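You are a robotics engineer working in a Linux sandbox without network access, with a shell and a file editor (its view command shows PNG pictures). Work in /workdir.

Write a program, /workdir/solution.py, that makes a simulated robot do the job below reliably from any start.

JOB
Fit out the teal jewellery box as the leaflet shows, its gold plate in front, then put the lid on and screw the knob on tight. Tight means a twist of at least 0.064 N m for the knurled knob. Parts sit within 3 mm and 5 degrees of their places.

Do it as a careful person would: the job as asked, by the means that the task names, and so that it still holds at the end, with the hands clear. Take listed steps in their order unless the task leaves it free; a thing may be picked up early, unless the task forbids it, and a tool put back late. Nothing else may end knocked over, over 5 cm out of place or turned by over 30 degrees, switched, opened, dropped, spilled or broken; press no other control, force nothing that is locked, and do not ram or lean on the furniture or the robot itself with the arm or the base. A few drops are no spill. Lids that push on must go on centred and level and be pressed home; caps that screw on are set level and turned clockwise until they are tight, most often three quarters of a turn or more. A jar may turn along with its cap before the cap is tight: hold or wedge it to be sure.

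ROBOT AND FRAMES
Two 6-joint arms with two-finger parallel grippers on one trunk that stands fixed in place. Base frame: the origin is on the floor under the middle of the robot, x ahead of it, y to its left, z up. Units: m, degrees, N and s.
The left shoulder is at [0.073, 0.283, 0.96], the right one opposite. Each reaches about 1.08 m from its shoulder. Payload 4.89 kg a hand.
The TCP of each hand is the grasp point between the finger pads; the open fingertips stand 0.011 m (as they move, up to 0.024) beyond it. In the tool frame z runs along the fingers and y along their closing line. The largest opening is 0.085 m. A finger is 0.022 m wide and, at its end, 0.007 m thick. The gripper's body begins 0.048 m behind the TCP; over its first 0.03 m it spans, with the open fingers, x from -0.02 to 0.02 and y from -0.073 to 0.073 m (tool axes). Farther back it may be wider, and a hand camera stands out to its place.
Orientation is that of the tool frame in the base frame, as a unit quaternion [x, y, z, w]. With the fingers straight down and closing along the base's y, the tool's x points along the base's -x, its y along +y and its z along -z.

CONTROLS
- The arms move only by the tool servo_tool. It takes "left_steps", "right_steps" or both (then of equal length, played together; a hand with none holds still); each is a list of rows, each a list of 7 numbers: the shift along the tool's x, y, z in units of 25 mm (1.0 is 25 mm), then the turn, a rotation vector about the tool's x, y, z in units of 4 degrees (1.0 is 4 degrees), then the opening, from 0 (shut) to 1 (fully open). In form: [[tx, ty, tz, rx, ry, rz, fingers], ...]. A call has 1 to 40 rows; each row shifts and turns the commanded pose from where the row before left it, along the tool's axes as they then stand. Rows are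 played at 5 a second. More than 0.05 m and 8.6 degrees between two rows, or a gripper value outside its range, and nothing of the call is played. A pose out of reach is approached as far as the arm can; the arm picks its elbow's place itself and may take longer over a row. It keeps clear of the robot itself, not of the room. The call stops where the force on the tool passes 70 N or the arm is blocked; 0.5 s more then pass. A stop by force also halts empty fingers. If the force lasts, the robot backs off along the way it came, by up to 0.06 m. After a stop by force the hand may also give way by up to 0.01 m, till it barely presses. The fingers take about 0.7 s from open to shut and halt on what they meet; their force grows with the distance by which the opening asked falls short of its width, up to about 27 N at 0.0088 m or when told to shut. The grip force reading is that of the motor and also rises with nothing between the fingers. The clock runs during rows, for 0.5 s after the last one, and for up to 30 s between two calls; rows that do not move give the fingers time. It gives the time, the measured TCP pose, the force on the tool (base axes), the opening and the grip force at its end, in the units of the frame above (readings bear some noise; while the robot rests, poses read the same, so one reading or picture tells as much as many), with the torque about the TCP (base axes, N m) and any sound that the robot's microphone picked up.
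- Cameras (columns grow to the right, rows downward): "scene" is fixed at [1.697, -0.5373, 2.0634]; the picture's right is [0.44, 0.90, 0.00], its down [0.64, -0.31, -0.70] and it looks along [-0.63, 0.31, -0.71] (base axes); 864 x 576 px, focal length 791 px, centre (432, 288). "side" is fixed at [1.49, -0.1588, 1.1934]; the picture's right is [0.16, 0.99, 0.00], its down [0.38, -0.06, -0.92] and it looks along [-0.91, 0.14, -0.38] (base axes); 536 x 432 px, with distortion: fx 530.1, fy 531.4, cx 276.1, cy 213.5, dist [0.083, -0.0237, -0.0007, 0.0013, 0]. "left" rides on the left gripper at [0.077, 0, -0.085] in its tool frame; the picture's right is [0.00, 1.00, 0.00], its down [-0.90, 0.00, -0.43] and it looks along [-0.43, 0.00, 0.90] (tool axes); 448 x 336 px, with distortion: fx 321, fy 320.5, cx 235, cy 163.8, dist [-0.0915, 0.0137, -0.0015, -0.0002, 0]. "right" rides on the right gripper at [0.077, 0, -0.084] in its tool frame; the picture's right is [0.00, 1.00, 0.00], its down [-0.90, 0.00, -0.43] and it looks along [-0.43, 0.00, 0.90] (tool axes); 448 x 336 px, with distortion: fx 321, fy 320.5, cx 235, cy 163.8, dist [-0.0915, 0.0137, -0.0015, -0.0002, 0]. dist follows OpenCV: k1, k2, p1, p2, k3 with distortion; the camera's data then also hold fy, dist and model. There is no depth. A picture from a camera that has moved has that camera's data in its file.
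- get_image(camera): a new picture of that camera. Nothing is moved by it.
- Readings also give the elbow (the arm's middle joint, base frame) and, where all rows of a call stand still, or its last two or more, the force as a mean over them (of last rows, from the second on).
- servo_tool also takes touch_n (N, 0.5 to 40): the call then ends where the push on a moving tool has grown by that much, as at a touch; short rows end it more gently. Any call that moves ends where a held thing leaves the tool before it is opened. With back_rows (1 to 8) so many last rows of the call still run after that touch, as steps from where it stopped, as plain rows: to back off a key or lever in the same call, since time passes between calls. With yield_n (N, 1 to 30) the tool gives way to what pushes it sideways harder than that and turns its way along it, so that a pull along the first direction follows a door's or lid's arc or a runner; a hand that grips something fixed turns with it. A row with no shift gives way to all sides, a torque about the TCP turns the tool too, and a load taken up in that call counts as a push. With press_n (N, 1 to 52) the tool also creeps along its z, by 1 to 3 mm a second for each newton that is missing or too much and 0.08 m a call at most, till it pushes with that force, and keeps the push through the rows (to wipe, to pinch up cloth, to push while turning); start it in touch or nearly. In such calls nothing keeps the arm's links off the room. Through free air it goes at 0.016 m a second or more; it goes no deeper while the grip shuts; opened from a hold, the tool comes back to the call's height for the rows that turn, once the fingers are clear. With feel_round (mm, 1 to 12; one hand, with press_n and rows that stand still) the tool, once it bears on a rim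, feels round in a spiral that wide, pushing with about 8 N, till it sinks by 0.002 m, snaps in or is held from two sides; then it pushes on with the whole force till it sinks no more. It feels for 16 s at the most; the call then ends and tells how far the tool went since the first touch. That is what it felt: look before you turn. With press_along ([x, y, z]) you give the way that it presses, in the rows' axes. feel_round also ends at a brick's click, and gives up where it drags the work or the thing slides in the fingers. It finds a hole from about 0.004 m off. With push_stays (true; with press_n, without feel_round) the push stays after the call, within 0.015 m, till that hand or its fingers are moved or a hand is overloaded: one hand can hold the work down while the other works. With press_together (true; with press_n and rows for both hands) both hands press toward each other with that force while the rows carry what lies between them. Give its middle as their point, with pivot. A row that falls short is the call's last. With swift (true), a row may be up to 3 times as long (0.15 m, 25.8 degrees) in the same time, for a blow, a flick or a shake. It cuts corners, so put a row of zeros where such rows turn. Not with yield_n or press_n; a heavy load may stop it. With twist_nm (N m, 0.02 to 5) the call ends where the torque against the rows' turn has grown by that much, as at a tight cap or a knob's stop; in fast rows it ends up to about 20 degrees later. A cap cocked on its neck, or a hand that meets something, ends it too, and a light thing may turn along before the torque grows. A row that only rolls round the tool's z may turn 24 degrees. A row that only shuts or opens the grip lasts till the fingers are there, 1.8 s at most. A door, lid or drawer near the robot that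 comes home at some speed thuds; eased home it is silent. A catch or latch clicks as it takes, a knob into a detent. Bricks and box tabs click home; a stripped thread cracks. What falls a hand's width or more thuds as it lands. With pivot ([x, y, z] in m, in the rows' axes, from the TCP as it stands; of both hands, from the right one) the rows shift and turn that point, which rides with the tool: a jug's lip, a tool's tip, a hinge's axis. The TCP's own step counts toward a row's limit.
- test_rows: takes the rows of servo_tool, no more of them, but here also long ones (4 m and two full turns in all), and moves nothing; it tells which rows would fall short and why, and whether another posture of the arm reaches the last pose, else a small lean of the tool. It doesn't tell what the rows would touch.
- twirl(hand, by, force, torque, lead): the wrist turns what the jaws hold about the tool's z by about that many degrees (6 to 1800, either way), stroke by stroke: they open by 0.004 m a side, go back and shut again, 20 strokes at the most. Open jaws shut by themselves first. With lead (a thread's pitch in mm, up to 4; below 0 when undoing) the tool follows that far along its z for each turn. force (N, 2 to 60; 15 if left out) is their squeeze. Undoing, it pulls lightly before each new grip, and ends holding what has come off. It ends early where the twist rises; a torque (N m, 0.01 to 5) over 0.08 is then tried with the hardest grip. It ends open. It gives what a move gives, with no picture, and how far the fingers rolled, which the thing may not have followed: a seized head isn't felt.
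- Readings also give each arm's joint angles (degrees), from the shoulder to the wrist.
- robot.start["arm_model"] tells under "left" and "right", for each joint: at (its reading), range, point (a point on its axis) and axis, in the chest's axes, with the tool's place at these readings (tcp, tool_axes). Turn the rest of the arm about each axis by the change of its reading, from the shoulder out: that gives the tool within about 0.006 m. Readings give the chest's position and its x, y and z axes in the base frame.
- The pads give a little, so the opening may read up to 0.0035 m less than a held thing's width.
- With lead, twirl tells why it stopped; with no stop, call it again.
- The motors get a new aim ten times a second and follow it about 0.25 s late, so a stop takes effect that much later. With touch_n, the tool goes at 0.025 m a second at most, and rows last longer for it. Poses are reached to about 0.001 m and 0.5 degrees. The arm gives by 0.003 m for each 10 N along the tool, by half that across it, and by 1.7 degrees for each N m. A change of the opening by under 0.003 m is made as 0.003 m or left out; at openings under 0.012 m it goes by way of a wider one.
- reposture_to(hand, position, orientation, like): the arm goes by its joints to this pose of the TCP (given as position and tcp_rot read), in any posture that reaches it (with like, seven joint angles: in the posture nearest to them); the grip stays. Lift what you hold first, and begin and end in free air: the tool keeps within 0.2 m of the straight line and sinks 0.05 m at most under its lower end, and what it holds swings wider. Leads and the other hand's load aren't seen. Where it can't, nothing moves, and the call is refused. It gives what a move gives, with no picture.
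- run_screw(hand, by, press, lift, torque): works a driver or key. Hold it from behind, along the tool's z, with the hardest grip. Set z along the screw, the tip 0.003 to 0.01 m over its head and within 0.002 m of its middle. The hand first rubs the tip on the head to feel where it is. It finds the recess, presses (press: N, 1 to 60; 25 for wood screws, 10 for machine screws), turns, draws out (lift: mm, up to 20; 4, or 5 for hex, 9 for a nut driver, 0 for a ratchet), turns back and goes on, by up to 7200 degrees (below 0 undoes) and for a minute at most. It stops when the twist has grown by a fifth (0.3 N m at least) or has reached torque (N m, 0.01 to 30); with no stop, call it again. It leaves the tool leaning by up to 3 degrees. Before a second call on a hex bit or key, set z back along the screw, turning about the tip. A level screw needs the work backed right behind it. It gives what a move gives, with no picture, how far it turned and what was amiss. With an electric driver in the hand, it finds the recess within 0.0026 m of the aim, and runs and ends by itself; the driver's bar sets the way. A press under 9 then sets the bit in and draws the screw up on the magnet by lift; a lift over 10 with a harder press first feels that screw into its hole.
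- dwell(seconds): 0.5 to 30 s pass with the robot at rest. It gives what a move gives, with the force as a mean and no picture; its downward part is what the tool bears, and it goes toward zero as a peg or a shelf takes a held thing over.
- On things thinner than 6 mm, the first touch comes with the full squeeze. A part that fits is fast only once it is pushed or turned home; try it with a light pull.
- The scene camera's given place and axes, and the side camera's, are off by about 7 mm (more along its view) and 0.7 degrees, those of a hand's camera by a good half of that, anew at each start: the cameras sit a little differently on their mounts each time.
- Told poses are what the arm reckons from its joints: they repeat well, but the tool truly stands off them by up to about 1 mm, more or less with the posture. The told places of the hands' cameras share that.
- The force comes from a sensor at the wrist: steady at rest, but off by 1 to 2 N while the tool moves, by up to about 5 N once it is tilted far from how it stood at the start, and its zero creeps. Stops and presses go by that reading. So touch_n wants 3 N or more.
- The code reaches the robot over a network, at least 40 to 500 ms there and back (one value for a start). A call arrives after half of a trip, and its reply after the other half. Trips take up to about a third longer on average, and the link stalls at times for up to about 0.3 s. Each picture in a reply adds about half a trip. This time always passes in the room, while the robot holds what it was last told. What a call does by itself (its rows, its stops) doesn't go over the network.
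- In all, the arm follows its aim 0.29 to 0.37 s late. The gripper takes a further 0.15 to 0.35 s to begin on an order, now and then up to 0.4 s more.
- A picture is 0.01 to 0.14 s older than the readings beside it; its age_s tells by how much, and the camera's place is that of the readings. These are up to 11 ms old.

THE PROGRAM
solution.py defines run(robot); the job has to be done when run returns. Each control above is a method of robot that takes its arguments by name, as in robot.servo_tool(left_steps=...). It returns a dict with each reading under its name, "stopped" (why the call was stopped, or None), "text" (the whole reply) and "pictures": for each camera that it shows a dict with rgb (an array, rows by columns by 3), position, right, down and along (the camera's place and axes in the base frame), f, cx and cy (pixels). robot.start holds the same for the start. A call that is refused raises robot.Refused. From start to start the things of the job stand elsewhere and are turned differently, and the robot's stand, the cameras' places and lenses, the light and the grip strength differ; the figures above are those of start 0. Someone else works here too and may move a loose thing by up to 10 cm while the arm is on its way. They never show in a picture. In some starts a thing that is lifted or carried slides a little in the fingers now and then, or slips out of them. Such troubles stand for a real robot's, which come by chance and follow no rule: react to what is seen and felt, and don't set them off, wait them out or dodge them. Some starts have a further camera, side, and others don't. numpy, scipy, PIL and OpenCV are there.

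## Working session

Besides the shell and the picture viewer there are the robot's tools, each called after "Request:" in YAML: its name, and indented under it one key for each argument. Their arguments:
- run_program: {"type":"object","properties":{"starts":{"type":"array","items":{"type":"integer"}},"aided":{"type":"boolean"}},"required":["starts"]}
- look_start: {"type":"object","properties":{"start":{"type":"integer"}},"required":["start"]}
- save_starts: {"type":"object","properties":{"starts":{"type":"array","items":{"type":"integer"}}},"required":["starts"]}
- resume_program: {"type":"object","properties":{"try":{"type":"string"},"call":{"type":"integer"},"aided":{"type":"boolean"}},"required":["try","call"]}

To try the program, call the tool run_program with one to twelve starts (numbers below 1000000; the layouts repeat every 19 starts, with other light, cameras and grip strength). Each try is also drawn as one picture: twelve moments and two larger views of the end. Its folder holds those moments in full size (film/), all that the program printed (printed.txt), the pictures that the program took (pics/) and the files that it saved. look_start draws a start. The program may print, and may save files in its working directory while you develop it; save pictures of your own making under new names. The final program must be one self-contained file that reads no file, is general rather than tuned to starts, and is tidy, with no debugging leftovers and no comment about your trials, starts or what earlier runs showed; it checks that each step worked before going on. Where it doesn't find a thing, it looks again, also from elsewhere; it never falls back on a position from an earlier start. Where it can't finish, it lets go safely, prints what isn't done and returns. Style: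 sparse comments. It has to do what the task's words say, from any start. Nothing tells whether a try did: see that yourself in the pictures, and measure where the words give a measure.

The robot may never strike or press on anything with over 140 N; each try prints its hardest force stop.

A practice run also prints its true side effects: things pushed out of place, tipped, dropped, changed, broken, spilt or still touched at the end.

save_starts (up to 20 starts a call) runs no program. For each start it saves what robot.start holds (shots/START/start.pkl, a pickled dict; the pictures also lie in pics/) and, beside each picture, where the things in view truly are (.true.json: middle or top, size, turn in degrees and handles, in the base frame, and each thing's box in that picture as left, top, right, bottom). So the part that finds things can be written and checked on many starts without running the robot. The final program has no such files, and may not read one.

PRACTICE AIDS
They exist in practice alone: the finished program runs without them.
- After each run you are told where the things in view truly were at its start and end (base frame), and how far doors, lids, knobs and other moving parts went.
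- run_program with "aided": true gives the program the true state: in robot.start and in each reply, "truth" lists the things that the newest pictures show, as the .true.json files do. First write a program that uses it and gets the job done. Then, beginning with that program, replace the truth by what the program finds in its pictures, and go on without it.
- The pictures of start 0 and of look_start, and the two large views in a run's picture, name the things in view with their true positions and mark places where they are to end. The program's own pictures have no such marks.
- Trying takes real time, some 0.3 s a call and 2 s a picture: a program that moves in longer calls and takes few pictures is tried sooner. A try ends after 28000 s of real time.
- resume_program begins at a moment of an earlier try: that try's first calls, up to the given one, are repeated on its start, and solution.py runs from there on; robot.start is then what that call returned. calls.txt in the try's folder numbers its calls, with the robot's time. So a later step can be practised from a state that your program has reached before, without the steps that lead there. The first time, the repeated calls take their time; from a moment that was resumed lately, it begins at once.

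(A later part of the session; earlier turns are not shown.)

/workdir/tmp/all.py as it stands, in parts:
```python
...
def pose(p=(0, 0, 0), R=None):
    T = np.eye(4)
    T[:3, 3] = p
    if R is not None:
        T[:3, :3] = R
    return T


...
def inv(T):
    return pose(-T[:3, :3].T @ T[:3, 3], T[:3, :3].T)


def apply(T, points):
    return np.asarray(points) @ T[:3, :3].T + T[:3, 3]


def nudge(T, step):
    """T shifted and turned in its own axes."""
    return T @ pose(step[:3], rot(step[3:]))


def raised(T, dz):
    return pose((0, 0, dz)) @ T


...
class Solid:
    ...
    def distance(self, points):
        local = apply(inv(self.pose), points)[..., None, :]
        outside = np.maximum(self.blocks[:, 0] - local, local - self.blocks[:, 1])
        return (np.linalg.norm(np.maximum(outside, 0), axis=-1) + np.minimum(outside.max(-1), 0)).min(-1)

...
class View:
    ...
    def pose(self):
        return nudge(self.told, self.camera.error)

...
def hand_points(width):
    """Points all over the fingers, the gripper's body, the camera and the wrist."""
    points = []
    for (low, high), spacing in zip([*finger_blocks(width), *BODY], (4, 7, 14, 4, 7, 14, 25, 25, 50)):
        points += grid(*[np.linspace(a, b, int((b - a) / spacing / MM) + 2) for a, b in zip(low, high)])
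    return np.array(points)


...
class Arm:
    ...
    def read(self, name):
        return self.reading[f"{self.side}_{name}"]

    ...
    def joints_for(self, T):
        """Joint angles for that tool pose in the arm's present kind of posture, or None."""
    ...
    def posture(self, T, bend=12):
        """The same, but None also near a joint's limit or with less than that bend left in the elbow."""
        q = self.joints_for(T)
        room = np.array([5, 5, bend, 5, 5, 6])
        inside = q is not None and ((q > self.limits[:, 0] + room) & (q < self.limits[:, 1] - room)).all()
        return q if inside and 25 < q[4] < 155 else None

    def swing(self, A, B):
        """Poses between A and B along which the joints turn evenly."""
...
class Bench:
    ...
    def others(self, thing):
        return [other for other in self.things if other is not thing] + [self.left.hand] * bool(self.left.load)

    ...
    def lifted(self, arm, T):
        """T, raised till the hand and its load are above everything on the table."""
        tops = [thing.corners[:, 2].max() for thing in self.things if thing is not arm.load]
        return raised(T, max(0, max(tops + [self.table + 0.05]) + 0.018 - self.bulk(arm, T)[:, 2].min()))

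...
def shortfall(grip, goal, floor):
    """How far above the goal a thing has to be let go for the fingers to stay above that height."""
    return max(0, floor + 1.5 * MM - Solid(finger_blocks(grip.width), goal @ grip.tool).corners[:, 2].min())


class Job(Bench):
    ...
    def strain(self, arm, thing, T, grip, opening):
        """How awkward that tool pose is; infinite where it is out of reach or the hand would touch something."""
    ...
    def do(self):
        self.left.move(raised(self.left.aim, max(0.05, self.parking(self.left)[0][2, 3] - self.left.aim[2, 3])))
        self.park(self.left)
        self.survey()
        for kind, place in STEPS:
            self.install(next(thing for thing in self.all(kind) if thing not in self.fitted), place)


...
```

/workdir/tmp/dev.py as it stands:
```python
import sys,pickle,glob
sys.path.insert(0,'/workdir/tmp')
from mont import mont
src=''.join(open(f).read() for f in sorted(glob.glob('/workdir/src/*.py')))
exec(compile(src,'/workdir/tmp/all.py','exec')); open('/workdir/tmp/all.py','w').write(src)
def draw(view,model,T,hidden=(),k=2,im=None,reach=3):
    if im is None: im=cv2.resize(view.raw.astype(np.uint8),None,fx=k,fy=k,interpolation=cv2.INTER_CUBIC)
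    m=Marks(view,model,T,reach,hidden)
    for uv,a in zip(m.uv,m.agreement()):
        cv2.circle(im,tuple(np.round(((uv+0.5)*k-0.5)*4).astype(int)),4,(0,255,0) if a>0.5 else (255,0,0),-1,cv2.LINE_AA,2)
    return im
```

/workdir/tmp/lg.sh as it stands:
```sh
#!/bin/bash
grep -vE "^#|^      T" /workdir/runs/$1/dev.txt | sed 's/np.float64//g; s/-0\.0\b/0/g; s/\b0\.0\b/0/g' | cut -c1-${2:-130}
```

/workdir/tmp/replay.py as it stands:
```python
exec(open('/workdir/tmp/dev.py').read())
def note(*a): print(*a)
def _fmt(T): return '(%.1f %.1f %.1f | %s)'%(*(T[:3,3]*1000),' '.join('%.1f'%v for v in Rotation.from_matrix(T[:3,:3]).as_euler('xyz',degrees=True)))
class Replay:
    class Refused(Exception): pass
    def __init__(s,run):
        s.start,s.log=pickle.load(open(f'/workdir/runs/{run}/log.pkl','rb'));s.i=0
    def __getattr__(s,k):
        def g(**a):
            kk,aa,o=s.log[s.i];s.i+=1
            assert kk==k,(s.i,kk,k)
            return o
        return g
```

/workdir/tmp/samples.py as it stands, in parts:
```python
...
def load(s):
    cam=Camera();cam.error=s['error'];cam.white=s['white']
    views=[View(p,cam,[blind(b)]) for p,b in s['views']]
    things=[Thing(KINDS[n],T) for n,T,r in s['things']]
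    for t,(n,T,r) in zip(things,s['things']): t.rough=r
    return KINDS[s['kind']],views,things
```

```bash
cd /workdir && cat > tmp/t_k9.py <<'E'
exec(open('/workdir/tmp/replay.py').read())
class Stop(Exception): pass
def note(*a): pass
r=Replay('022_start9');job=Job(r)
P=Job.plan
def plan(self,arm,thing,grips,goals,floor):
    c=P(self,arm,thing,grips,goals,floor)
    if c is None:
        print(thing.kind.name,_fmt(thing.pose),len(grips))
        for o in self.others(thing): print(o.kind.name,_fmt(o.pose))
        for g in grips[:6]:
            print('take',self.strain(arm,thing,thing.pose@g.tool,g,g.opening),[self.strain(arm,thing,raised(G,shortfall(g,G,floor))@g.tool,g,g.width+0.007) for _,G in goals])
            T=thing.pose@g.tool
            pts=apply(T,hand_points(g.opening));print(pts[:,2].min()-self.table,[(o.kind.name,round(o.distance(pts).min()*1000,1)) for o in self.others(thing)])
            T=goals[0][1]@g.tool
            pts=apply(T,hand_points(g.width+0.007));print(arm.posture(T,8),[(o.kind.name,round(o.distance(pts).min()*1000,1)) for o in self.others(thing)])
        raise Stop
    return c
Job.plan=plan
try: job.do()
except Stop: pass
E
python3 tmp/t_k9.py; tmp/lg.sh 022_start9 170 | grep -A12 "== lid" | head -40
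```

```text
knob (646.0 -63.2 738.9 | 0.0 0.0 20.2) 48
lid (671.4 151.1 758.2 | 0.0 0.0 8.3)
divider rack (428.5 154.6 738.9 | 0.0 0.0 -14.6)
ring pad (610.3 170.0 744.0 | 0.0 0.0 7.7)
ring pad (618.1 115.1 744.0 | 0.0 0.0 7.6)
watch pillow (673.6 124.0 744.0 | 0.0 0.0 6.8)
earring pad (721.5 184.9 744.0 | 0.0 0.0 7.5)
box (670.3 149.7 739.0 | 0.0 0.0 7.4)
short divider (641.8 146.5 744.0 | 0.0 0.0 97.0)
short divider (697.2 153.2 744.0 | 0.0 0.0 97.9)
long divider (670.3 149.9 744.0 | 0.0 0.0 7.4)
take -0.6920119695496033 [inf, inf, inf, inf]
0.0035430832658596145 [('lid', np.float64(70.9)), ('divider rack', np.float64(163.0)), ('ring pad', np.float64(139.1)), ('ring pad', np.float64(86.1)), ('watch pillow', np.float64(90.8)), ('earring pad', np.float64(160.1)), ('box', np.float64(82.8)), ('short divider', np.float64(92.4)), ('short divider', np.float64(116.7)), ('long divider', np.float64(137.6))]
[ 33.78644117  56.28085954  52.73522655 109.01460799  89.99670509
  26.35816946] [('lid', np.float64(4.0)), ('divider rack', np.float64(152.6)), ('ring pad', np.float64(30.4)), ('ring pad', np.float64(30.0)), ('watch pillow', np.float64(22.2)), ('earring pad', np.float64(29.4)), ('box', np.float64(45.0)), ('short divider', np.float64(36.6)), ('short divider', np.float64(36.0)), ('long divider', np.float64(35.7))]
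take -0.6920119695496033 [inf, inf, inf, inf]
0.0029521938290861804 [('lid', np.float64(70.9)), ('divider rack', np.float64(163.0)), ('ring pad', np.float64(139.1)), ('ring pad', np.float64(86.1)), ('watch pillow', np.float64(90.8)), ('earring pad', np.float64(160.1)), ('box', np.float64(82.8)), ('short divider', np.float64(92.4)), ('short divider', np.float64(116.7)), ('long divider', np.float64(137.6))]
[ 33.78644117  56.28085954  52.73522655 109.01460799  89.99670509
  26.35816946] [('lid', np.float64(4.0)), ('divider rack', np.float64(152.6)), ('ring pad', np.float64(30.4)), ('ring pad', np.float64(30.0)), ('watch pillow', np.float64(22.2)), ('earring pad', np.float64(29.4)), ('box', np.float64(45.0)), ('short divider', np.float64(36.6)), ('short divider', np.float64(36.0)), ('long divider', np.float64(35.7))]
take -1.154097012115766 [inf, inf, inf, inf]
0.0035430832658596145 [('lid', np.float64(72.2)), ('divider rack', np.float64(160.8)), ('ring pad', np.float64(140.6)), ('ring pad', np.float64(87.6)), ('watch pillow', np.float64(99.1)), ('earring pad', np.float64(172.0)), ('box', np.float64(84.3)), ('short divider', np.float64(99.4)), ('short divider', np.float64(131.1)), ('long divider', np.float64(139.2))]
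[ 33.78832079  56.27990917  52.73708264 109.01551206  89.99670572
  11.36004908] [('lid', np.float64(2.8)), ('divider rack', np.float64(155.8)), ('ring pad', np.float64(27.0)), ('ring pad', np.float64(31.3)), ('watch pillow', np.float64(22.2)), ('earring pad', np.float64(31.3)), ('box', np.float64(43.6)), ('short divider', np.float64(34.7)), ('short divider', np.float64(34.3)), ('long divider', np.float64(34.6))]
take -1.154097012115766 [inf, inf, inf, inf]
0.0029521938290861804 [('lid', np.float64(72.2)), ('divider rack', np.float64(160.8)), ('ring pad', np.float64(140.6)), ('ring pad', np.float64(87.6)), ('watch pillow', np.float64(99.1)), ('earring pad', np.float64(172.0)), ('box', np.float64(84.3)), ('short divider', np.float64(99.4)), ('short divider', np.float64(131.1)), ('long divider', np.float64(139.2))]
[ 33.78832079  56.27990917  52.73708264 109.01551206  89.99670572
  11.36004908] [('lid', np.float64(2.8)), ('divider rack', np.float64(155.8)), ('ring pad', np.float64(27.0)), ('ring pad', np.float64(31.3)), ('watch pillow', np.float64(22.2)), ('earring pad', np.float64(31.3)), ('box', np.float64(43.6)), ('short divider', np.float64(34.7)), ('short divider', np.float64(34.3)), ('long divider', np.float64(34.6))]
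take -1.5375322505417293 [inf, inf, inf, inf]
0.0035430832658596145 [('lid', np.float64(78.4)), ('divider rack', np.float64(163.2)), ('ring pad', np.float64(147.2)), ('ring pad', np.float64(94.1)), ('watch pillow', np.float64(113.7)), ('earring pad', np.float64(182.5)), ('box', np.float64(90.2)), ('short divider', np.float64(112.9)), ('short divider', np.float64(141.8)), ('long divider', np.float64(145.7))]
[ 33.78995022  56.27780522  52.74119232 109.01751635  89.99670675
  -3.63832149] [('lid', np.float64(2.1)), ('divider rack', np.float64(151.7)), ('ring pad', np.float64(24.8)), ('ring pad', np.float64(28.2)), ('watch pillow', np.float64(22.2)), ('earring pad', np.float64(28.1)), ('box', np.float64(43.3)), ('short divider', np.float64(33.7)), ('short divider', np.float64(33.5)), ('long divider', np.float64(33.6))]
take -1.5375322505417293 [inf, inf, inf, inf]
0.0029521938290861804 [('lid', np.float64(78.4)), ('divider rack', np.float64(163.2)), ('ring pad', np.float64(147.2)), ('ring pad', np.float64(94.1)), ('watch pillow', np.float64(113.7)), ('earring pad', np.float64(182.5)), ('box', np.float64(90.2)), ('short divider', np.float64(112.9)), ('short divider', np.float64(141.8)), ('long divider', np.float64(145.7))]
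[ 33.78995022  56.27780522  52.74119232 109.01751635  89.99670675
  -3.63832149] [('lid', np.float64(2.1)), ('divider rack', np.float64(151.7)), ('ring pad', np.float64(24.8)), ('ring pad', np.float64(28.2)), ('watch pillow', np.float64(22.2)), ('earring pad', np.float64(28.1)), ('box', np.float64(43.3)), ('short divider', np.float64(33.7)), ('short divider', np.float64(33.5)), ('long divider', np.float64(33.6))]
===== lid 0 (910.0 128.8 738.9 | 0 0 163.0)
   plan right 936 12 29 (0, '(5.1 1.8 61.6 | 180.0 30.0 20.0)', 30, '(670.3 149.6 758.2 | 0 0 -172.5)')
   refit lid (0.4 0.4 0 | 0 0 -0.1) 0.77 1.0
MISHAP the lid has slipped out
===== lid 1 (909.7 129.2 806.6 | -0.1 -0.1 163.0)
   follow box (0 0.1 0 | 0 0 -0.1) 0.88
   locate lid [0.91  0.129 0.759] 0.86 (908.8 128.8 739.2 | 0.1 0.3 164.8)
   plan right 936 4 27 (0, '(0.9 5.3 61.6 | 180.0 30.0 80.0)', 30, '(670.3 149.7 758.2 | 0 0 -172.6)')
   refit lid (0.8 -0.2 0 | 0 0 0) 0.79 1.0
   load (1.8 1.2 1.3 | 0.6 -0.1 -0.2) 0.81
   peck 0 0 (0.5 1.1 1.1 | 0.2 0 -0.1)
   press -1.4
   inspect (1.3 1.3 0 | 0 0 0.9) 0.93
===== knob 0 (646.0 -63.2 738.9 | 0 0 20.2)
Traceback (most recent call last):
  File "solution.py", line 1708, in run
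    try: _dev(r) if '_dev' in globals() else _run(r)
```

```bash
cd /workdir && grep -n "===== earring" runs/022_start13/dev.txt | head -20; awk '/===== earring pad 0/{f=1} f' runs/022_start13/dev.txt | cut -c1-230 | head -70
```

```text
753:===== earring pad 0 (480.2 76.9 739.2 | 0.0 0.0 112.3)
768:===== earring pad 1 (704.7 160.8 786.1 | -0.2 0.0 91.8)
803:===== earring pad 2 (688.3 157.4 785.6 | 0.0 0.0 -178.5)
842:===== earring pad 3 (675.0 156.3 785.5 | -0.2 0.3 -88.6)
856:===== earring pad 4 (650.5 81.5 772.2 | 1.1 -0.2 0.2)
860:===== earring pad 5 (650.5 81.5 772.2 | 1.1 -0.2 0.2)
864:===== earring pad 6 (650.5 81.5 772.2 | 1.1 -0.2 0.2)
868:===== earring pad 7 (650.5 81.5 772.2 | 1.1 -0.2 0.2)
1008:===== earring pad 8 (650.5 81.5 772.2 | 1.1 -0.2 0.2)
===== earring pad 0 (480.2 76.9 739.2 | 0.0 0.0 112.3)
   plan right 1824 12 8 (0, '(0.0 0.0 32.9 | 180.0 0.0 180.0)', 0, '(715.4 163.8 743.2 | 0.0 0.0 91.9)')
#378 t=833.4 r servo n=12  [0.4799, 0.0775, 0.8221] F [-0.2, 0.4, 0.3] M [-0.02, -0.04, 0.02] w 0.0638 0.0 
#379 pic right
   refit earring pad (-0.1 -0.1 0.0 | 0.0 0.0 -0.2) 0.94 0.9
#380 t=835.6 r servo n=2  [0.4803, 0.0762, 0.8007] F [-0.2, 0.0, 0.4] M [0.02, -0.05, 0.03] w 0.0638 0.1 
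#381 t=839.2 r servo n=13 {'touch_n': 6.0} [0.4805, 0.0766, 0.772] F [-0.2, 0.6, -0.4] M [-0.05, -0.03, 0.04] w 0.0638 0.1 
#382 t=841.7 r servo n=2  [0.4805, 0.0766, 0.7721] F [0.0, 0.7, -0.6] M [-0.09, 0.0, 0.03] w 0.0502 22.4 
#383 t=843.5 r servo n=4  [0.4803, 0.0767, 0.8397] F [-0.3, 0.4, -0.3] M [-0.05, -0.05, 0.0] w 0.0502 22.5 
      T earring pad 1 [0.481, 0.076, 0.826] 22.0 tilt 0 in right [ 1. -0. 14.]
#384 t=847.4 r servo n=14  [0.7046, 0.1605, 0.8189] F [-0.4, 0.6, -0.5] M [-0.06, -0.04, 0.02] w 0.0502 22.6 
      T earring pad 1 [0.705, 0.161, 0.806] 2.0 tilt 0 in right [-0. -0. 13.]
#385 pic right
   refit box (1.3 -1.3 0.0 | 0.0 0.0 -0.2) 0.32 None
MISHAP the box is not where it was
===== earring pad 1 (704.7 160.8 786.1 | -0.2 0.0 91.8)
   plan right 72 1 6 (0.0, '(-0.3 0.0 32.8 | 180.0 0.0 180.0)', 0, '(460.0 40.0 738.2 | 0.0 0.0 0.0)')
#386 t=853.6 r servo n=21  [0.5457, 0.0592, 0.7911] F [-0.1, 0.9, -0.2] M [-0.07, -0.03, 0.05] w 0.0502 22.9 
      T earring pad 1 [0.545, 0.06, 0.777] -90.0 tilt 0 in right [ 1.  1. 14.]
#387 t=855.5 r servo n=2  [0.5457, 0.0592, 0.7913] F [-0.1, 0.6, -0.1] M [-0.03, -0.02, 0.04] w 0.0566 0.1 
      T earring pad 1 [0.545, 0.06, 0.758] -90.0 tilt 0 in right [ 1.  1. 33.]
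#388 t=857.8 r servo n=6  [0.5453, 0.0592, 0.8309] F [0.1, 0.1, -0.6] M [0.0, -0.01, 0.01] w 0.0566 0.1 
#389 t=861.1 r servo n=11  [0.6311, 0.1353, 1.0042] F [-0.1, 0.1, -0.4] M [-0.01, -0.02, 0.01] w 0.0851 0.0 
#390 pic right
#391 t=866.5 r servo n=18  [0.6679, 0.1004, 1.0037] F [-0.5, 0.5, -0.4] M [-0.08, -0.07, 0.05] w 0.0847 0.1 
#392 pic right
   follow box (-3.3 1.0 0.0 | 0.0 0.0 -0.1) 0.93
#393 t=875.1 r servo n=33  [0.5544, 0.1141, 0.9123] F [0.5, 0.6, -0.6] M [-0.04, 0.08, 0.03] w 0.0851 0.1 
#394 pic right
#395 t=880.5 r servo n=18  [0.491, 0.0681, 0.9115] F [0.8, 0.3, -0.1] M [-0.02, 0.12, 0.0] w 0.0847 0.1 
#396 pic right
#397 t=885.8 r servo n=18  [0.5371, 0.0036, 0.9123] F [0.2, 0.4, -0.2] M [-0.05, 0.02, 0.03] w 0.0851 0.1 
#398 pic right
#399 t=891.2 r servo n=18  [0.601, 0.0508, 0.9114] F [-0.3, -0.2, -0.7] M [0.03, -0.03, 0.04] w 0.0851 0.2 
#400 pic right
   locate earring pad [0.546 0.059 0.758] 0.94 (544.8 60.1 739.0 | 0.8 0.5 90.1)
   plan right 1824 107 112 (50, '(-0.2 0.0 52.4 | 180.0 -20.0 180.0)', 20, '(705.8 163.1 743.2 | 0.0 0.0 -178.2)')
#401 t=901.9 r servo n=17  [0.5451, 0.0775, 0.8376] F [0.5, 0.8, -0.4] M [-0.1, 0.08, 0.0] w 0.0638 0.0 
#402 pic right
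   refit earring pad (0.1 -0.1 0.0 | 0.0 0.0 -0.1) 0.9 0.93
#403 t=904.0 r servo n=2  [0.5451, 0.0694, 0.8172] F [0.1, 0.6, -0.7] M [-0.1, 0.03, 0.03] w 0.0638 0.1 
#404 t=907.7 r servo n=13 {'touch_n': 6.0} [0.5453, 0.06, 0.7914] F [-0.4, 0.2, 0.0] M [0.0, -0.04, 0.06] w 0.0638 0.0 
#405 t=910.2 r servo n=2  [0.5453, 0.0601, 0.7914] F [-0.9, -0.4, 3.3] M [0.01, 0.02, 0.09] w 0.0502 22.5 
#406 t=912.1 r servo n=4  [0.5454, 0.0599, 0.859] F [-0.3, 0.7, -0.8] M [-0.11, -0.04, 0.04] w 0.0502 22.7 
      T earring pad 1 [0.545, 0.06, 0.826] -90.0 tilt 0 in right [-11.   0.  31.]
#407 t=917.2 r servo n=20  [0.6886, 0.1574, 0.8388] F [-0.2, 1.0, -0.1] M [-0.11, -0.05, -0.02] w 0.0502 22.3 
      T earring pad 1 [0.689, 0.158, 0.806] 1.0 tilt 0 in right [-11.  -1.  31.]
#408 pic right
   refit box (-0.7 -0.7 0.0 | 0.0 0.0 -0.4) 0.07 1.0
MISHAP the box is not where it was
===== earring pad 2 (688.3 157.4 785.6 | 0.0 0.0 -178.5)
   plan right 72 1 16 (0.0, '(-0.3 0.0 53.2 | 180.0 -20.0 180.0)', 20, '(440.0 20.0 738.2 | 0.0 0.0 0.0)')
#409 t=926.4 r servo n=36  [0.5877, 0.0582, 0.8214] F [-3.8, -12.0, 23.7] M [0.23, -0.08, 0.02] w 0.0513 23.4 
      T teal jewellery box 1 [0.664, 0.137, 0.756] 2.0 tilt 0 
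      T long divider 1 [0.664, 0.138, 0.758] -178.0 tilt 0 
      T ring pad 2 [0.61, 0.109, 0.763] 2.0 tilt 0 
      T earring pad 1 [0.587, 0.06, 0.793] 180.0 tilt 10 in right [-9.  2. 27.]
#410 t=929.2 r servo n=2  [0.5879, 0.0577, 0.8215] F [-0.3, 0.0, 0.5] M [0.05, -0.07, 0.05] w 0.0574 0.0 
      T earring pad 1 [0.587, 0.038, 0.765] 179.0 tilt 90 in right [-18. -20.  53.]
#411 t=931.5 r servo n=6  [0.6005, 0.0609, 0.8492] F [-0.6, -0.2, -0.6] M [0.03, -0.03, 0.02] w 0.0574 0.0 
#412 t=934.4 r servo n=9  [0.6277, 0.1354, 1.0044] F [-0.3, 0.4, -0.4] M [-0.03, -0.02, 0.04] w 0.0851 0.0 
#413 pic right
#414 t=939.7 r servo n=18  [0.665, 0.1007, 1.0032] F [-0.4, 0.3, -0.4] M [-0.02, -0.06, 0.03] w 0.0851 0.0 
#415 pic right
   follow box (0.2 0.8 0.0 | 0.0 0.0 -0.2) 0.95
#416 t=948.4 r servo n=33  [0.597, 0.1134, 0.9127] F [0.0, 0.4, -0.6] M [-0.05, 0.0, 0.02] w 0.0851 0.0 
#417 pic right
#418 t=953.8 r servo n=18  [0.5333, 0.0669, 0.9116] F [0.1, 0.6, -0.4] M [-0.05, 0.0, 0.0] w 0.0851 0.0 
#419 pic right
#420 t=959.2 r servo n=18  [0.5793, 0.0032, 0.9119] F [0.1, 0.4, -0.3] M [-0.02, 0.0, 0.02] w 0.0851 0.0 
```

```bash
cd /workdir && cat > tmp/t_r.py <<'E'
exec(open('/workdir/tmp/replay.py').read())
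start,log=pickle.load(open(f'/workdir/runs/{sys.argv[1]}/log.pkl','rb'))
P=lambda o,h='right':pose(o[h+'_position'],Rotation.from_quat(o[h+'_tcp_rot']).as_matrix())
class R: pass
r=R();r.start=start;arm=Arm(r,'right')
for n in map(int,sys.argv[2:]):
    k,a,o=log[n-1];T=P(log[n-2][2])
    print(n,_fmt(T),log[n-2][2]['right_joint angles'])
    for row in a['right_steps']:
        T=nudge(T,np.r_[np.array(row[:3])*0.025,np.radians(np.array(row[3:6])*4)]);print('  ',_fmt(T),np.round(arm.joints_for(T)) if arm.joints_for(T) is not None else None)
    print(o['text'],_fmt(P(o)))
print(arm.limits)
E
python3 tmp/t_r.py 022_start13 386 409
```

```text
Traceback (most recent call last):
  File "/workdir/tmp/t_r.py", line 7, in <module>
    k,a,o=log[n-1];T=P(log[n-2][2])
                     ~^^^^^^^^^^^^^
  File "/workdir/tmp/t_r.py", line 3, in <lambda>
    P=lambda o,h='right':pose(o[h+'_position'],Rotation.from_quat(o[h+'_tcp_rot']).as_matrix())
                              ~^^^^^^^^^^^^^^^
KeyError: 'right_position'
```

```bash
cd /workdir && sed -i "s/k,a,o=log\[n-1\];T=P(log\[n-2\]\[2\])/k,a,o=log[n-1];prev=[l[2] for l in log[:n-1] if 'right_position' in l[2]][-1];T=P(prev)/; s/log\[n-2\]\[2\]\['right_joint angles'\]/prev['right_joint angles']/" tmp/t_r.py && python3 tmp/t_r.py 022_start13 386 409 | cut -c1-200
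```

```text
386 (704.6 160.5 818.9 | -179.8 -0.0 -88.2) [33.2, 62.3, 0.0, 41.9, 104.5, 90.1, -58.6]
   (704.6 160.5 839.4 | -179.8 -0.0 -88.2) [ 33.  61.  41. 102.  90. -59.]
   (703.5 159.9 840.0 | -179.8 0.0 -90.1) [ 33.  61.  41. 102.  90. -57.]
   (700.5 158.1 841.2 | -179.8 0.0 -94.3) [ 33.  60.  42. 103.  90. -53.]
   (695.0 154.9 842.8 | -179.9 0.0 -100.5) [ 33.  59.  45. 104.  90. -46.]
   (688.0 151.0 844.2 | -179.9 0.0 -106.6) [ 33.  58.  47. 105.  90. -40.]
   (680.0 146.5 845.2 | -179.9 0.1 -112.7) [ 33.  56.  50. 106.  90. -34.]
   (671.1 141.5 846.1 | -179.9 0.1 -118.8) [ 33.  54.  53. 108.  90. -28.]
   (661.6 135.9 846.7 | -179.9 0.1 -125.0) [ 33.  53.  57. 109.  90. -22.]
   (651.6 129.8 847.0 | -179.9 0.1 -131.1) [ 33.  51.  60. 111.  90. -16.]
   (641.0 123.2 847.0 | -179.9 0.1 -137.2) [ 33.  49.  63. 113.  90.  -9.]
   (630.0 116.1 846.8 | -179.9 0.1 -143.3) [ 33.  47.  67. 114.  90.  -3.]
   (618.6 108.5 846.2 | -180.0 0.1 -149.4) [ 33.  46.  70. 116.  90.   3.]
   (606.7 100.4 845.4 | -180.0 0.1 -155.6) [ 33.  44.  73. 117.  90.   9.]
   (594.5 91.8 844.3 | -180.0 0.1 -161.7) [ 33.  42.  77. 119.  90.  15.]
   (581.9 82.7 842.9 | -180.0 0.1 -167.8) [ 33.  40.  80. 121.  90.  21.]
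   (568.9 73.2 841.2 | -180.0 0.1 -173.9) [ 33.  38.  84. 122.  90.  27.]
   (557.5 65.4 839.8 | -180.0 0.1 -178.2) [ 33.  37.  87. 124.  90.  31.]
   (549.4 61.0 839.2 | 180.0 0.1 179.9) [ 33.  36.  89. 125.  90.  33.]
   (547.2 60.3 815.2 | 180.0 0.1 179.9) [ 33.  38.  90. 128.  90.  33.]
   (545.0 59.7 791.2 | 180.0 0.1 179.9) [ 33.  40.  91. 131.  90.  33.]
   (545.0 59.7 791.2 | 180.0 0.1 179.9) [ 33.  40.  91. 131.  90.  33.]
time_s: 853.6
left_position: [0.361, 0.6196, 1.1599]
left_tcp_rot: [0.0, 1.0, 0.0, 0.0]
left_ft_force: [0.5, -0.8, 1.4]
left_moment: [0.12, 0.06, 0.0]
left_grip_width: 0.0851
left_grasp_force: 0.0
left_joint angles: [-55.3, -21.2, 0.0, 104.5, 83.3, 90.0, -55.4]
left_elbow: [-0.022, 0.2891, 1.356]
right_position: [0.5457, 0.0592, 0.7911]
right_tcp_rot: [0.0, 1.0, 0.0, -0.001]
right_ft_force: [-0.1, 0.9, -0.2]
right_moment: [-0.07, -0.03, 0.05]
right_grip_width: 0.0502
right_grasp_force: 22.9
right_joint angles: [33.3, 39.6, 0.0, 90.9, 130.4, 90.0, 33.3]
right_elbow: [0.282, -0.265, 1.2884]
right joints allow a turn about the tool's z of: [140.0, -200.0]
chest position: [-0.0, -0.0, 0.96]
chest axes: [[1.0, 0.0, 0.0], [0.0, 1.0, 0.0], [0.0, 0.0, 1.0]] (545.7 59.2 791.1 | 180.0 -0.1 180.0)
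409 (688.6 157.4 838.8 | 180.0 -20.0 1.5) [36.8, 52.7, 0.0, 64.7, 133.9, 101.5, -146.3]
   (688.6 157.4 859.6 | 180.0 -20.0 1.5) [  37.   51.   64.  132.  101. -146.]
   (688.4 156.9 860.0 | -179.4 -19.6 -0.3) [  37.   51.   64.  131.  101. -145.]
   (687.8 155.5 860.9 | -178.1 -18.6 -4.6) [  37.   51.   63.  130.  101. -141.]
   (686.8 153.3 862.1 | -176.5 -17.1 -10.7) [  36.   51.   63.  128.  100. -135.]
   (685.3 150.5 863.2 | -175.3 -15.4 -16.7) [  36.   51.   63.  127.   99. -129.]
   (683.4 147.5 864.1 | -174.3 -13.6 -22.6) [  36.   51.   62.  125.   98. -123.]
   (681.3 144.4 864.9 | -173.6 -11.8 -28.5) [  35.   50.   62.  124.   98. -118.]
   (678.9 141.2 865.5 | -173.3 -10.1 -34.4) [  35.   50.   62.  122.   97. -112.]
   (676.3 138.0 866.0 | -173.2 -8.4 -40.2) [  35.   50.   62.  121.   96. -106.]
   (673.5 134.7 866.3 | -173.4 -6.7 -46.0) [  34.   50.   62.  119.   96. -100.]
   (670.6 131.4 866.4 | -173.9 -5.3 -51.9) [ 34.  49.  62. 118.  95. -95.]
   (667.6 128.1 866.4 | -174.5 -3.9 -57.8) [ 34.  49.  62. 116.  94. -89.]
   (664.4 124.8 866.3 | -175.4 -2.8 -63.7) [ 34.  49.  62. 115.  93. -83.]
   (661.1 121.4 866.1 | -176.4 -1.9 -69.7) [ 33.  49.  62. 114.  93. -77.]
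   (657.8 118.1 865.7 | -177.5 -1.2 -75.6) [ 33.  49.  62. 112.  92. -71.]
   (654.3 114.8 865.3 | -178.7 -0.8 -81.7) [ 33.  48.  62. 111.  91. -66.]
   (650.8 111.4 864.7 | -180.0 -0.7 -87.7) [ 32.  48.  62. 110.  91. -60.]
   (647.2 108.1 865.3 | 178.8 -0.8 -93.7) [ 32.  48.  62. 109.  90. -54.]
   (643.6 104.7 865.7 | 177.5 -1.1 -99.8) [ 32.  48.  62. 107.  89. -48.]
   (639.8 101.4 866.1 | 176.4 -1.8 -105.9) [ 32.  48.  62. 106.  89. -43.]
   (636.1 98.1 866.3 | 175.3 -2.7 -111.9) [ 31.  47.  62. 105.  88. -37.]
   (632.2 94.8 866.5 | 174.5 -3.8 -118.0) [ 31.  47.  62. 103.  87. -31.]
   (628.3 91.5 866.5 | 173.8 -5.1 -124.0) [ 31.  47.  62. 102.  87. -25.]
   (624.4 88.2 866.4 | 173.3 -6.5 -130.0) [ 30.  47.  62. 101.  86. -19.]
   (620.4 84.9 866.1 | 173.1 -8.2 -136.1) [ 30.  47.  63. 100.  85. -14.]
   (616.4 81.6 865.6 | 173.1 -9.9 -142.2) [30. 47. 63. 99. 85. -8.]
   (612.4 78.4 865.0 | 173.4 -11.7 -148.3) [30. 47. 63. 98. 84. -2.]
   (608.3 75.2 864.2 | 174.1 -13.5 -154.5) [29. 47. 63. 97. 83.  4.]
   (604.2 72.0 863.3 | 175.1 -15.3 -160.7) [29. 46. 63. 96. 83. 10.]
   (600.0 68.8 862.2 | 176.4 -17.0 -167.1) [29. 46. 64. 95. 82. 15.]
   (595.8 65.7 860.9 | 178.0 -18.6 -173.5) [29. 46. 64. 94. 81. 21.]
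   (591.9 63.1 860.0 | 179.4 -19.6 -178.1) [28. 46. 64. 93. 81. 25.]
   (588.5 61.3 859.6 | -180.0 -20.0 179.9) [28. 46. 65. 93. 81. 27.]
   (587.1 60.9 835.6 | -180.0 -20.0 179.9) [28. 47. 67. 96. 81. 27.]
   (585.8 60.4 811.6 | -180.0 -20.0 179.9) [28. 48. 68. 99. 81. 27.]
   (585.8 60.4 811.6 | -180.0 -20.0 179.9) [28. 48. 68. 99. 81. 27.]
time_s: 926.4
left_position: [0.3605, 0.6193, 1.1602]
left_tcp_rot: [0.0, 1.0, 0.0, 0.0]
left_ft_force: [0.3, -0.4, 0.8]
left_moment: [0.06, 0.03, 0.0]
left_grip_width: 0.0851
left_grasp_force: 0.2
left_joint angles: [-55.3, -21.2, 0.0, 104.5, 83.3, 90.0, -55.4]
left_elbow: [-0.022, 0.2891, 1.356]
right_position: [0.5877, 0.0582, 0.8214]
right_tcp_rot: [-0.001, 0.985, 0.002, -0.172]
right_ft_force: [-3.8, -12.0, 23.7]
right_moment: [0.23, -0.08, 0.02]
right_grip_width: 0.0513
right_grasp_force: 23.4
right_joint angles: [28.1, 47.6, 0.0, 67.8, 97.8, 80.6, 26.4]
right_elbow: [0.3329, -0.2656, 1.2469]
right joints allow a turn about the tool's z of: [140.0, -200.0]
chest position: [-0.0004, -0.0003, 0.96]
chest axes: [[1.0, 0.0, 0.0005], [0.0, 1.0, 0.0003], [-0.0005, -0.0003, 1.0]] (587.7 58.2 821.4 | 179.7 -19.8 -179.8)
[[-170.  170.]
 [ -95.  112.]
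 [   2.  164.]
 [ -66.  273.]
 [-170.  170.]
 [-175.  175.]]
```

```bash
cd /workdir && cat > tmp/t_p.py <<'E'
exec(open('/workdir/tmp/replay.py').read())
class Stop(Exception): pass
def note(*a): pass
r=Replay('022_start13');job=Job(r)
def put_down(self,arm,goal):
    np.set_printoptions(precision=4,suppress=True)
    T=goal@inv(arm.held);print(goal,arm.held,T,arm.aim,sep='\n')
    A, B = self.lifted(arm, arm.aim), self.lifted(arm, raised(T,0.02))
    print(_fmt(A),_fmt(B),[_fmt(U) for U in arm.swing(A,B)])
    raise Stop
Job.put_down=put_down
try: job.do()
except Stop: pass
E
python3 tmp/t_p.py
```

```text
[[-0.      1.      0.      0.54  ]
 [-1.     -0.      0.      0.1   ]
 [ 0.      0.      1.      0.7382]
 [ 0.      0.      0.      1.    ]]
[[ 1.      0.      0.     -0.0119]
 [-0.     -1.      0.      0.    ]
 [ 0.      0.     -1.      0.0353]
 [ 0.      0.      0.      1.    ]]
[[ 0.     -1.      0.      0.54  ]
 [-1.      0.      0.      0.0881]
 [ 0.      0.     -1.      0.7735]
 [ 0.      0.      0.      1.    ]]
[[-0.9998 -0.014   0.0148  0.6616]
 [-0.014   0.9999  0.0005  0.1351]
 [-0.0148  0.0003 -0.9999  0.82  ]
 [ 0.      0.      0.      1.    ]]
(661.6 135.1 842.6 | 180.0 0.8 -179.2) (540.0 88.1 841.5 | -180.0 0.0 -90.0) ['(659.4 134.5 842.7 | -180.0 0.8 -177.4)', '(654.4 132.9 842.9 | -179.9 0.8 -173.3)', '(647.0 130.6 843.1 | -179.9 0.7 -167.3)', '(639.5 128.2 843.3 | -179.8 0.7 -161.4)', '(631.9 125.6 843.4 | -179.8 0.6 -155.4)', '(624.2 122.8 843.5 | -179.7 0.5 -149.5)', '(616.3 120.0 843.6 | -179.7 0.4 -143.5)', '(608.3 117.0 843.6 | -179.7 0.3 -137.6)', '(600.2 113.8 843.5 | -179.7 0.3 -131.6)', '(591.9 110.6 843.4 | -179.7 0.2 -125.7)', '(583.5 107.2 843.2 | -179.8 0.2 -119.7)', '(575.0 103.6 843.0 | -179.8 0.1 -113.8)', '(566.4 99.9 842.7 | -179.8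 0.1 -107.8)', '(557.7 96.1 842.3 | -179.9 0.0 -101.9)', '(548.9 92.2 841.9 | -179.9 0.0 -95.9)', '(542.7 89.4 841.6 | -180.0 0.0 -91.8)']
```

```bash
cd /workdir && for s in 10 13; do echo "--- $s"; tmp/lg.sh 022_start$s 130 | awk '/===== long/{f=1} /===== short/{f=0} f' | head -48; done
```

```text
--- 10
===== long divider 0 (385.1 155.6 749.3 | 0 0 5.9)
   plan right 224 2 13 (0, '(-12.0 0 35.7 | 180.0 0 180.0)', 0, '(628.5 72.3 745.6 | 0 0 16.2)')
   refit long divider (-0.2 -0.4 0 | 0 0 0) 0.98 0.94
   refit box (0.1 0.1 0 | 0 0 0) 0.95 1.0
   slid 0.5
   refit box (-0.2 0 0 | 0 0 0) 0.96 1.0
   end (-0.3 -0.9 0 | 0 0 0) 0.94
      (1.8 0 26.7 | -0.2 -3.0 0.2) [0, 0.6, 0.7] [-0.06, -0.05, 0]
      (-1.8 0.2 26.9 | 0.5 -3.0 0.1) [0.5, 1.1, 0.1] [-0.06, -0.06, -0.03]
      (-1.0 0.2 24.0 | 0.4 -0.7 0.2) [-0.1, 0.8, 3.1] [0.02, -0.32, 0.02]
      (-1.9 0.8 21.5 | 0.2 -0.1 0.1) [-0.7, 0, -0.5] [-0.01, -0.09, -0.01]
      (-1.9 0.8 21.5 | 0.2 -0.1 0.1) [-0.7, 0, -0.5] [-0.01, -0.09, -0.01]
   slid 2.5
   refit box (-1.0 0.3 0 | 0 0 -0.1) 0.49 1.0
   end (0.6 -1.1 0 | 0 0 0) 0.93
      (3.9 -0.5 26.2 | 0.1 -3.1 -0.3) [0.1, 0.8, 0.5] [-0.11, 0.02, 0]
      (-0.1 -0.4 27.2 | -0.3 -2.9 0.2) [0.7, 0.4, 0.1] [-0.04, 0.12, 0.01]
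      (0.9 0.2 21.8 | 0.2 0.1 0.3) [-0.1, 0.7, 0.3] [-0.12, -0.01, 0.01]
      (1.7 0.4 20.4 | 0.1 0 0.2) [-0.8, 0.2, 1.1] [-0.04, -0.11, 0.01]
      (1.7 0.4 20.4 | 0.1 0 0.2) [-0.8, 0.2, 1.1] [-0.04, -0.11, 0.01]
   slid -2.8
   refit box (0 0 0 | 0 0 0) 0.47 1.0
   end (1.0 -1.1 0 | 0 0 0) 0.95
      (2.4 0.7 27.1 | -0.3 -2.7 0.2) [-0.4, -0.1, 1.0] [0.01, -0.05, 0.01]
      (-1.6 0.1 26.8 | -0.1 -3.2 0.2) [0, 0.4, 0.9] [-0.06, 0.02, 0.02]
      (-1.6 1.3 23.0 | 0.1 -0.7 0.2) [-0.4, 1.3, 0] [-0.2, -0.04, 0]
      (-0.8 1.4 22.8 | 0.1 -0.9 0.2) [0.1, 0.9, 2.4] [-0.1, -0.13, 0]
      (-0.8 1.4 22.8 | 0.1 -0.9 0.2) [0.1, 0.9, 2.4] [-0.1, -0.13, 0]
   slid -0.6
   refit box (0.2 0 0 | 0 0 0) 0.46 1.0
   end (0.8 -1.0 0 | 0 0 0) 0.97
      (2.2 -0.8 27.2 | -0.1 -3.0 0) [0, 0.5, 0.1] [-0.05, 0.02, 0]
      (-1.6 -0.1 27.3 | -0.1 -3.0 0) [0.3, 0.4, 0.3] [-0.06, 0.07, 0.01]
      (-1.3 -0.6 24.6 | 0.1 -1.1 -0.1) [-0.7, 0.5, 0.5] [-0.08, -0.12, 0.01]
      (-1.1 0 21.4 | 0.1 -0.9 0.1) [0.6, 0.3, -0.2] [-0.04, 0.1, 0]
      (-1.1 0 21.4 | 0.1 -0.9 0.1) [0.6, 0.3, -0.2] [-0.04, 0.1, 0]
   slid 1.5
   refit box (-0.1 0 0 | 0 0 -0.1) 0.48 1.0
   end (0.9 -1.0 0 | 0 0 0) 0.97
      (0.8 -0.3 26.9 | 0 -3.2 -0.3) [-0.2, -0.2, 0.7] [0.01, -0.02, 0.01]
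      (-3.5 0.2 26.7 | 0 -3.2 0.2) [1.4, 0.2, 0.2] [-0.01, 0.07, 0.02]
      (-3.9 0.2 22.5 | 0.2 0 0.4) [-0.4, 1.2, 1.4] [-0.04, -0.18, 0.04]
      (-3.4 0 22.0 | 0.1 0 0.2) [-0.2, 0.9, 1.2] [-0.12, -0.06, -0.02]
      (-3.4 0 22.0 | 0.1 0 0.2) [-0.2, 0.9, 1.2] [-0.12, -0.06, -0.02]
   slid -0.6
   refit box (1.0 0 0 | 0 0 0) 0.57 1.0
   end (-0.2 -1.1 0 | 0 0 0) 0.94
      (4.4 0.8 27.1 | 0 -3.0 -0.1) [0.1, 0.5, 0.6] [-0.07, 0.02, 0]
--- 13
===== long divider 0 (457.6 220.7 746.4 | 0 0 -2.2)
   plan right 224 4 14 (0, '(12.0 0 35.7 | 180.0 0 0)', 0, '(679.5 133.3 743.2 | 0 0 -179.1)')
   refit long divider (0.3 0 0 | 0 0 0) 0.99 1.0
   refit box (0.2 0.2 0 | 0 0 0) 0.99 1.0
   slid 0.3
   refit box (0 -0.1 0 | 0 0 0) 1.0 1.0
   end (0 -1.0 0 | 0 0 0) 0.94
      (-3.2 0.1 27.5 | 0 3.2 0.1) [-0.3, -0.5, 0.3] [0.08, -0.04, 0.02]
      (1.4 0.1 27.2 | 0 3.2 0.1) [1.1, 0.4, 0.4] [-0.01, 0.02, -0.01]
      (1.8 -0.5 23.1 | -0.1 0.3 0) [0.4, 0.3, -0.2] [-0.04, 0.06, 0.03]
      (1.8 -0.3 18.7 | 0.1 0.6 -0.1) [-0.5, 0, -0.4] [0.01, -0.05, 0]
      (1.8 -0.3 18.7 | 0.1 0.6 -0.1) [-0.5, 0, -0.4] [0.01, -0.05, 0]
   slid -0.6
   refit box (0 0.4 0 | 0 0 0.2) 0.58 1.0
   end (-0.5 -0.8 0 | 0 0 0) 0.96
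      (-4.4 -0.5 26.5 | 0.1 3.2 0.1) [0.4, 0.6, -0.8] [-0.03, 0.06, 0.02]
      (-0.4 0 27.1 | -0.5 2.9 0.1) [0.7, 0.4, 0.1] [-0.02, 0.1, 0.01]
      (-0.8 0.2 23.8 | 0.1 0.6 -0.1) [-1.6, 0.5, 3.9] [-0.06, -0.29, -0.02]
      (-0.5 -0.4 18.8 | 0.2 0.5 -0.4) [0, 0.4, 1.1] [-0.01, -0.1, -0.02]
      (-0.5 -0.4 18.8 | 0.2 0.5 -0.4) [0, 0.4, 1.1] [-0.01, -0.1, -0.02]
   slid -0.7
   refit box (0 0.1 0 | 0 0 0.1) 0.57 1.0
   end (-0.7 -0.8 0 | 0 0 0) 0.97
      (-2.5 0.3 27.2 | -0.2 3.1 0.1) [0.3, 0.9, -0.1] [-0.09, 0.03, 0.02]
      (1.2 0.7 26.8 | 0.2 2.9 -0.4) [0.6, 0.3, -0.6] [0, 0.08, 0.01]
      (1.3 0.6 23.1 | 0.1 0.7 0.1) [-1.3, 0.2, 2.4] [-0.06, -0.21, -0.02]
      (1.2 0.5 18.3 | 0.1 0.8 0) [0.8, 1.6, 1.8] [0.03, -0.17, 0.13]
      (1.2 0.5 18.3 | 0.1 0.8 0) [0.8, 1.6, 1.8] [0.03, -0.17, 0.13]
   slid 0.1
   refit box (0 0.1 0 | 0 0 0) 0.57 1.0
   end (-0.7 -1.0 0 | 0 0 0) 0.93
      (-2.3 -1.0 27.3 | 0.1 3.2 0) [0.4, 0.2, -0.2] [0, 0.06, 0.02]
      (1.1 -1.4 27.1 | -0.1 2.8 0) [1.1, 0.4, -0.3] [-0.03, 0.13, 0]
      (0.7 -1.0 24.7 | -0.1 1.3 0) [0.6, 0.7, -0.4] [-0.08, 0.07, 0.03]
      (1.1 -2.0 21.1 | -0.3 0.9 0) [-0.1, 0.3, 0.2] [-0.02, -0.05, 0.01]
      (1.1 -2.0 21.1 | -0.3 0.9 0) [-0.1, 0.3, 0.2] [-0.02, -0.05, 0.01]
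   slid -0.1
   refit box (-3.9 0.2 0 | 0 0 0) 1.0 1.0
   end (-0.4 -1.3 0 | 0 0 0) 0.94
      (-0.5 -0.3 30.7 | -0.2 2.8 0) [0.6, 0.7, -0.1] [-0.09, 0.09, 0]
      (-0.5 -0.3 30.7 | -0.2 2.8 0) [0.6, 0.7, -0.1] [-0.09, 0.09, 0]
      (-0.5 -0.3 30.7 | -0.2 2.8 0) [0.6, 0.7, -0.1] [-0.09, 0.09, 0]
   slid 0
   refit box (0 -0.2 0 | 0 0 0) 0.99 1.0
   end (-0.1 -0.7 0 | 0 0 0) 0.95
      (-4.7 1.2 27.2 | -0.2 3.4 -0.1) [0.3, -0.1, -0.5] [0.02, 0.03, 0.03]
      (-0.7 1.6 26.9 | 0 2.9 -0.1) [0.9, 1.0, -0.2] [-0.06, 0.08, 0.01]
      (-0.7 1.0 24.0 | 0 0.5 -0.1) [-1.1, 0.9, 2.3] [-0.1, -0.2, 0]
```

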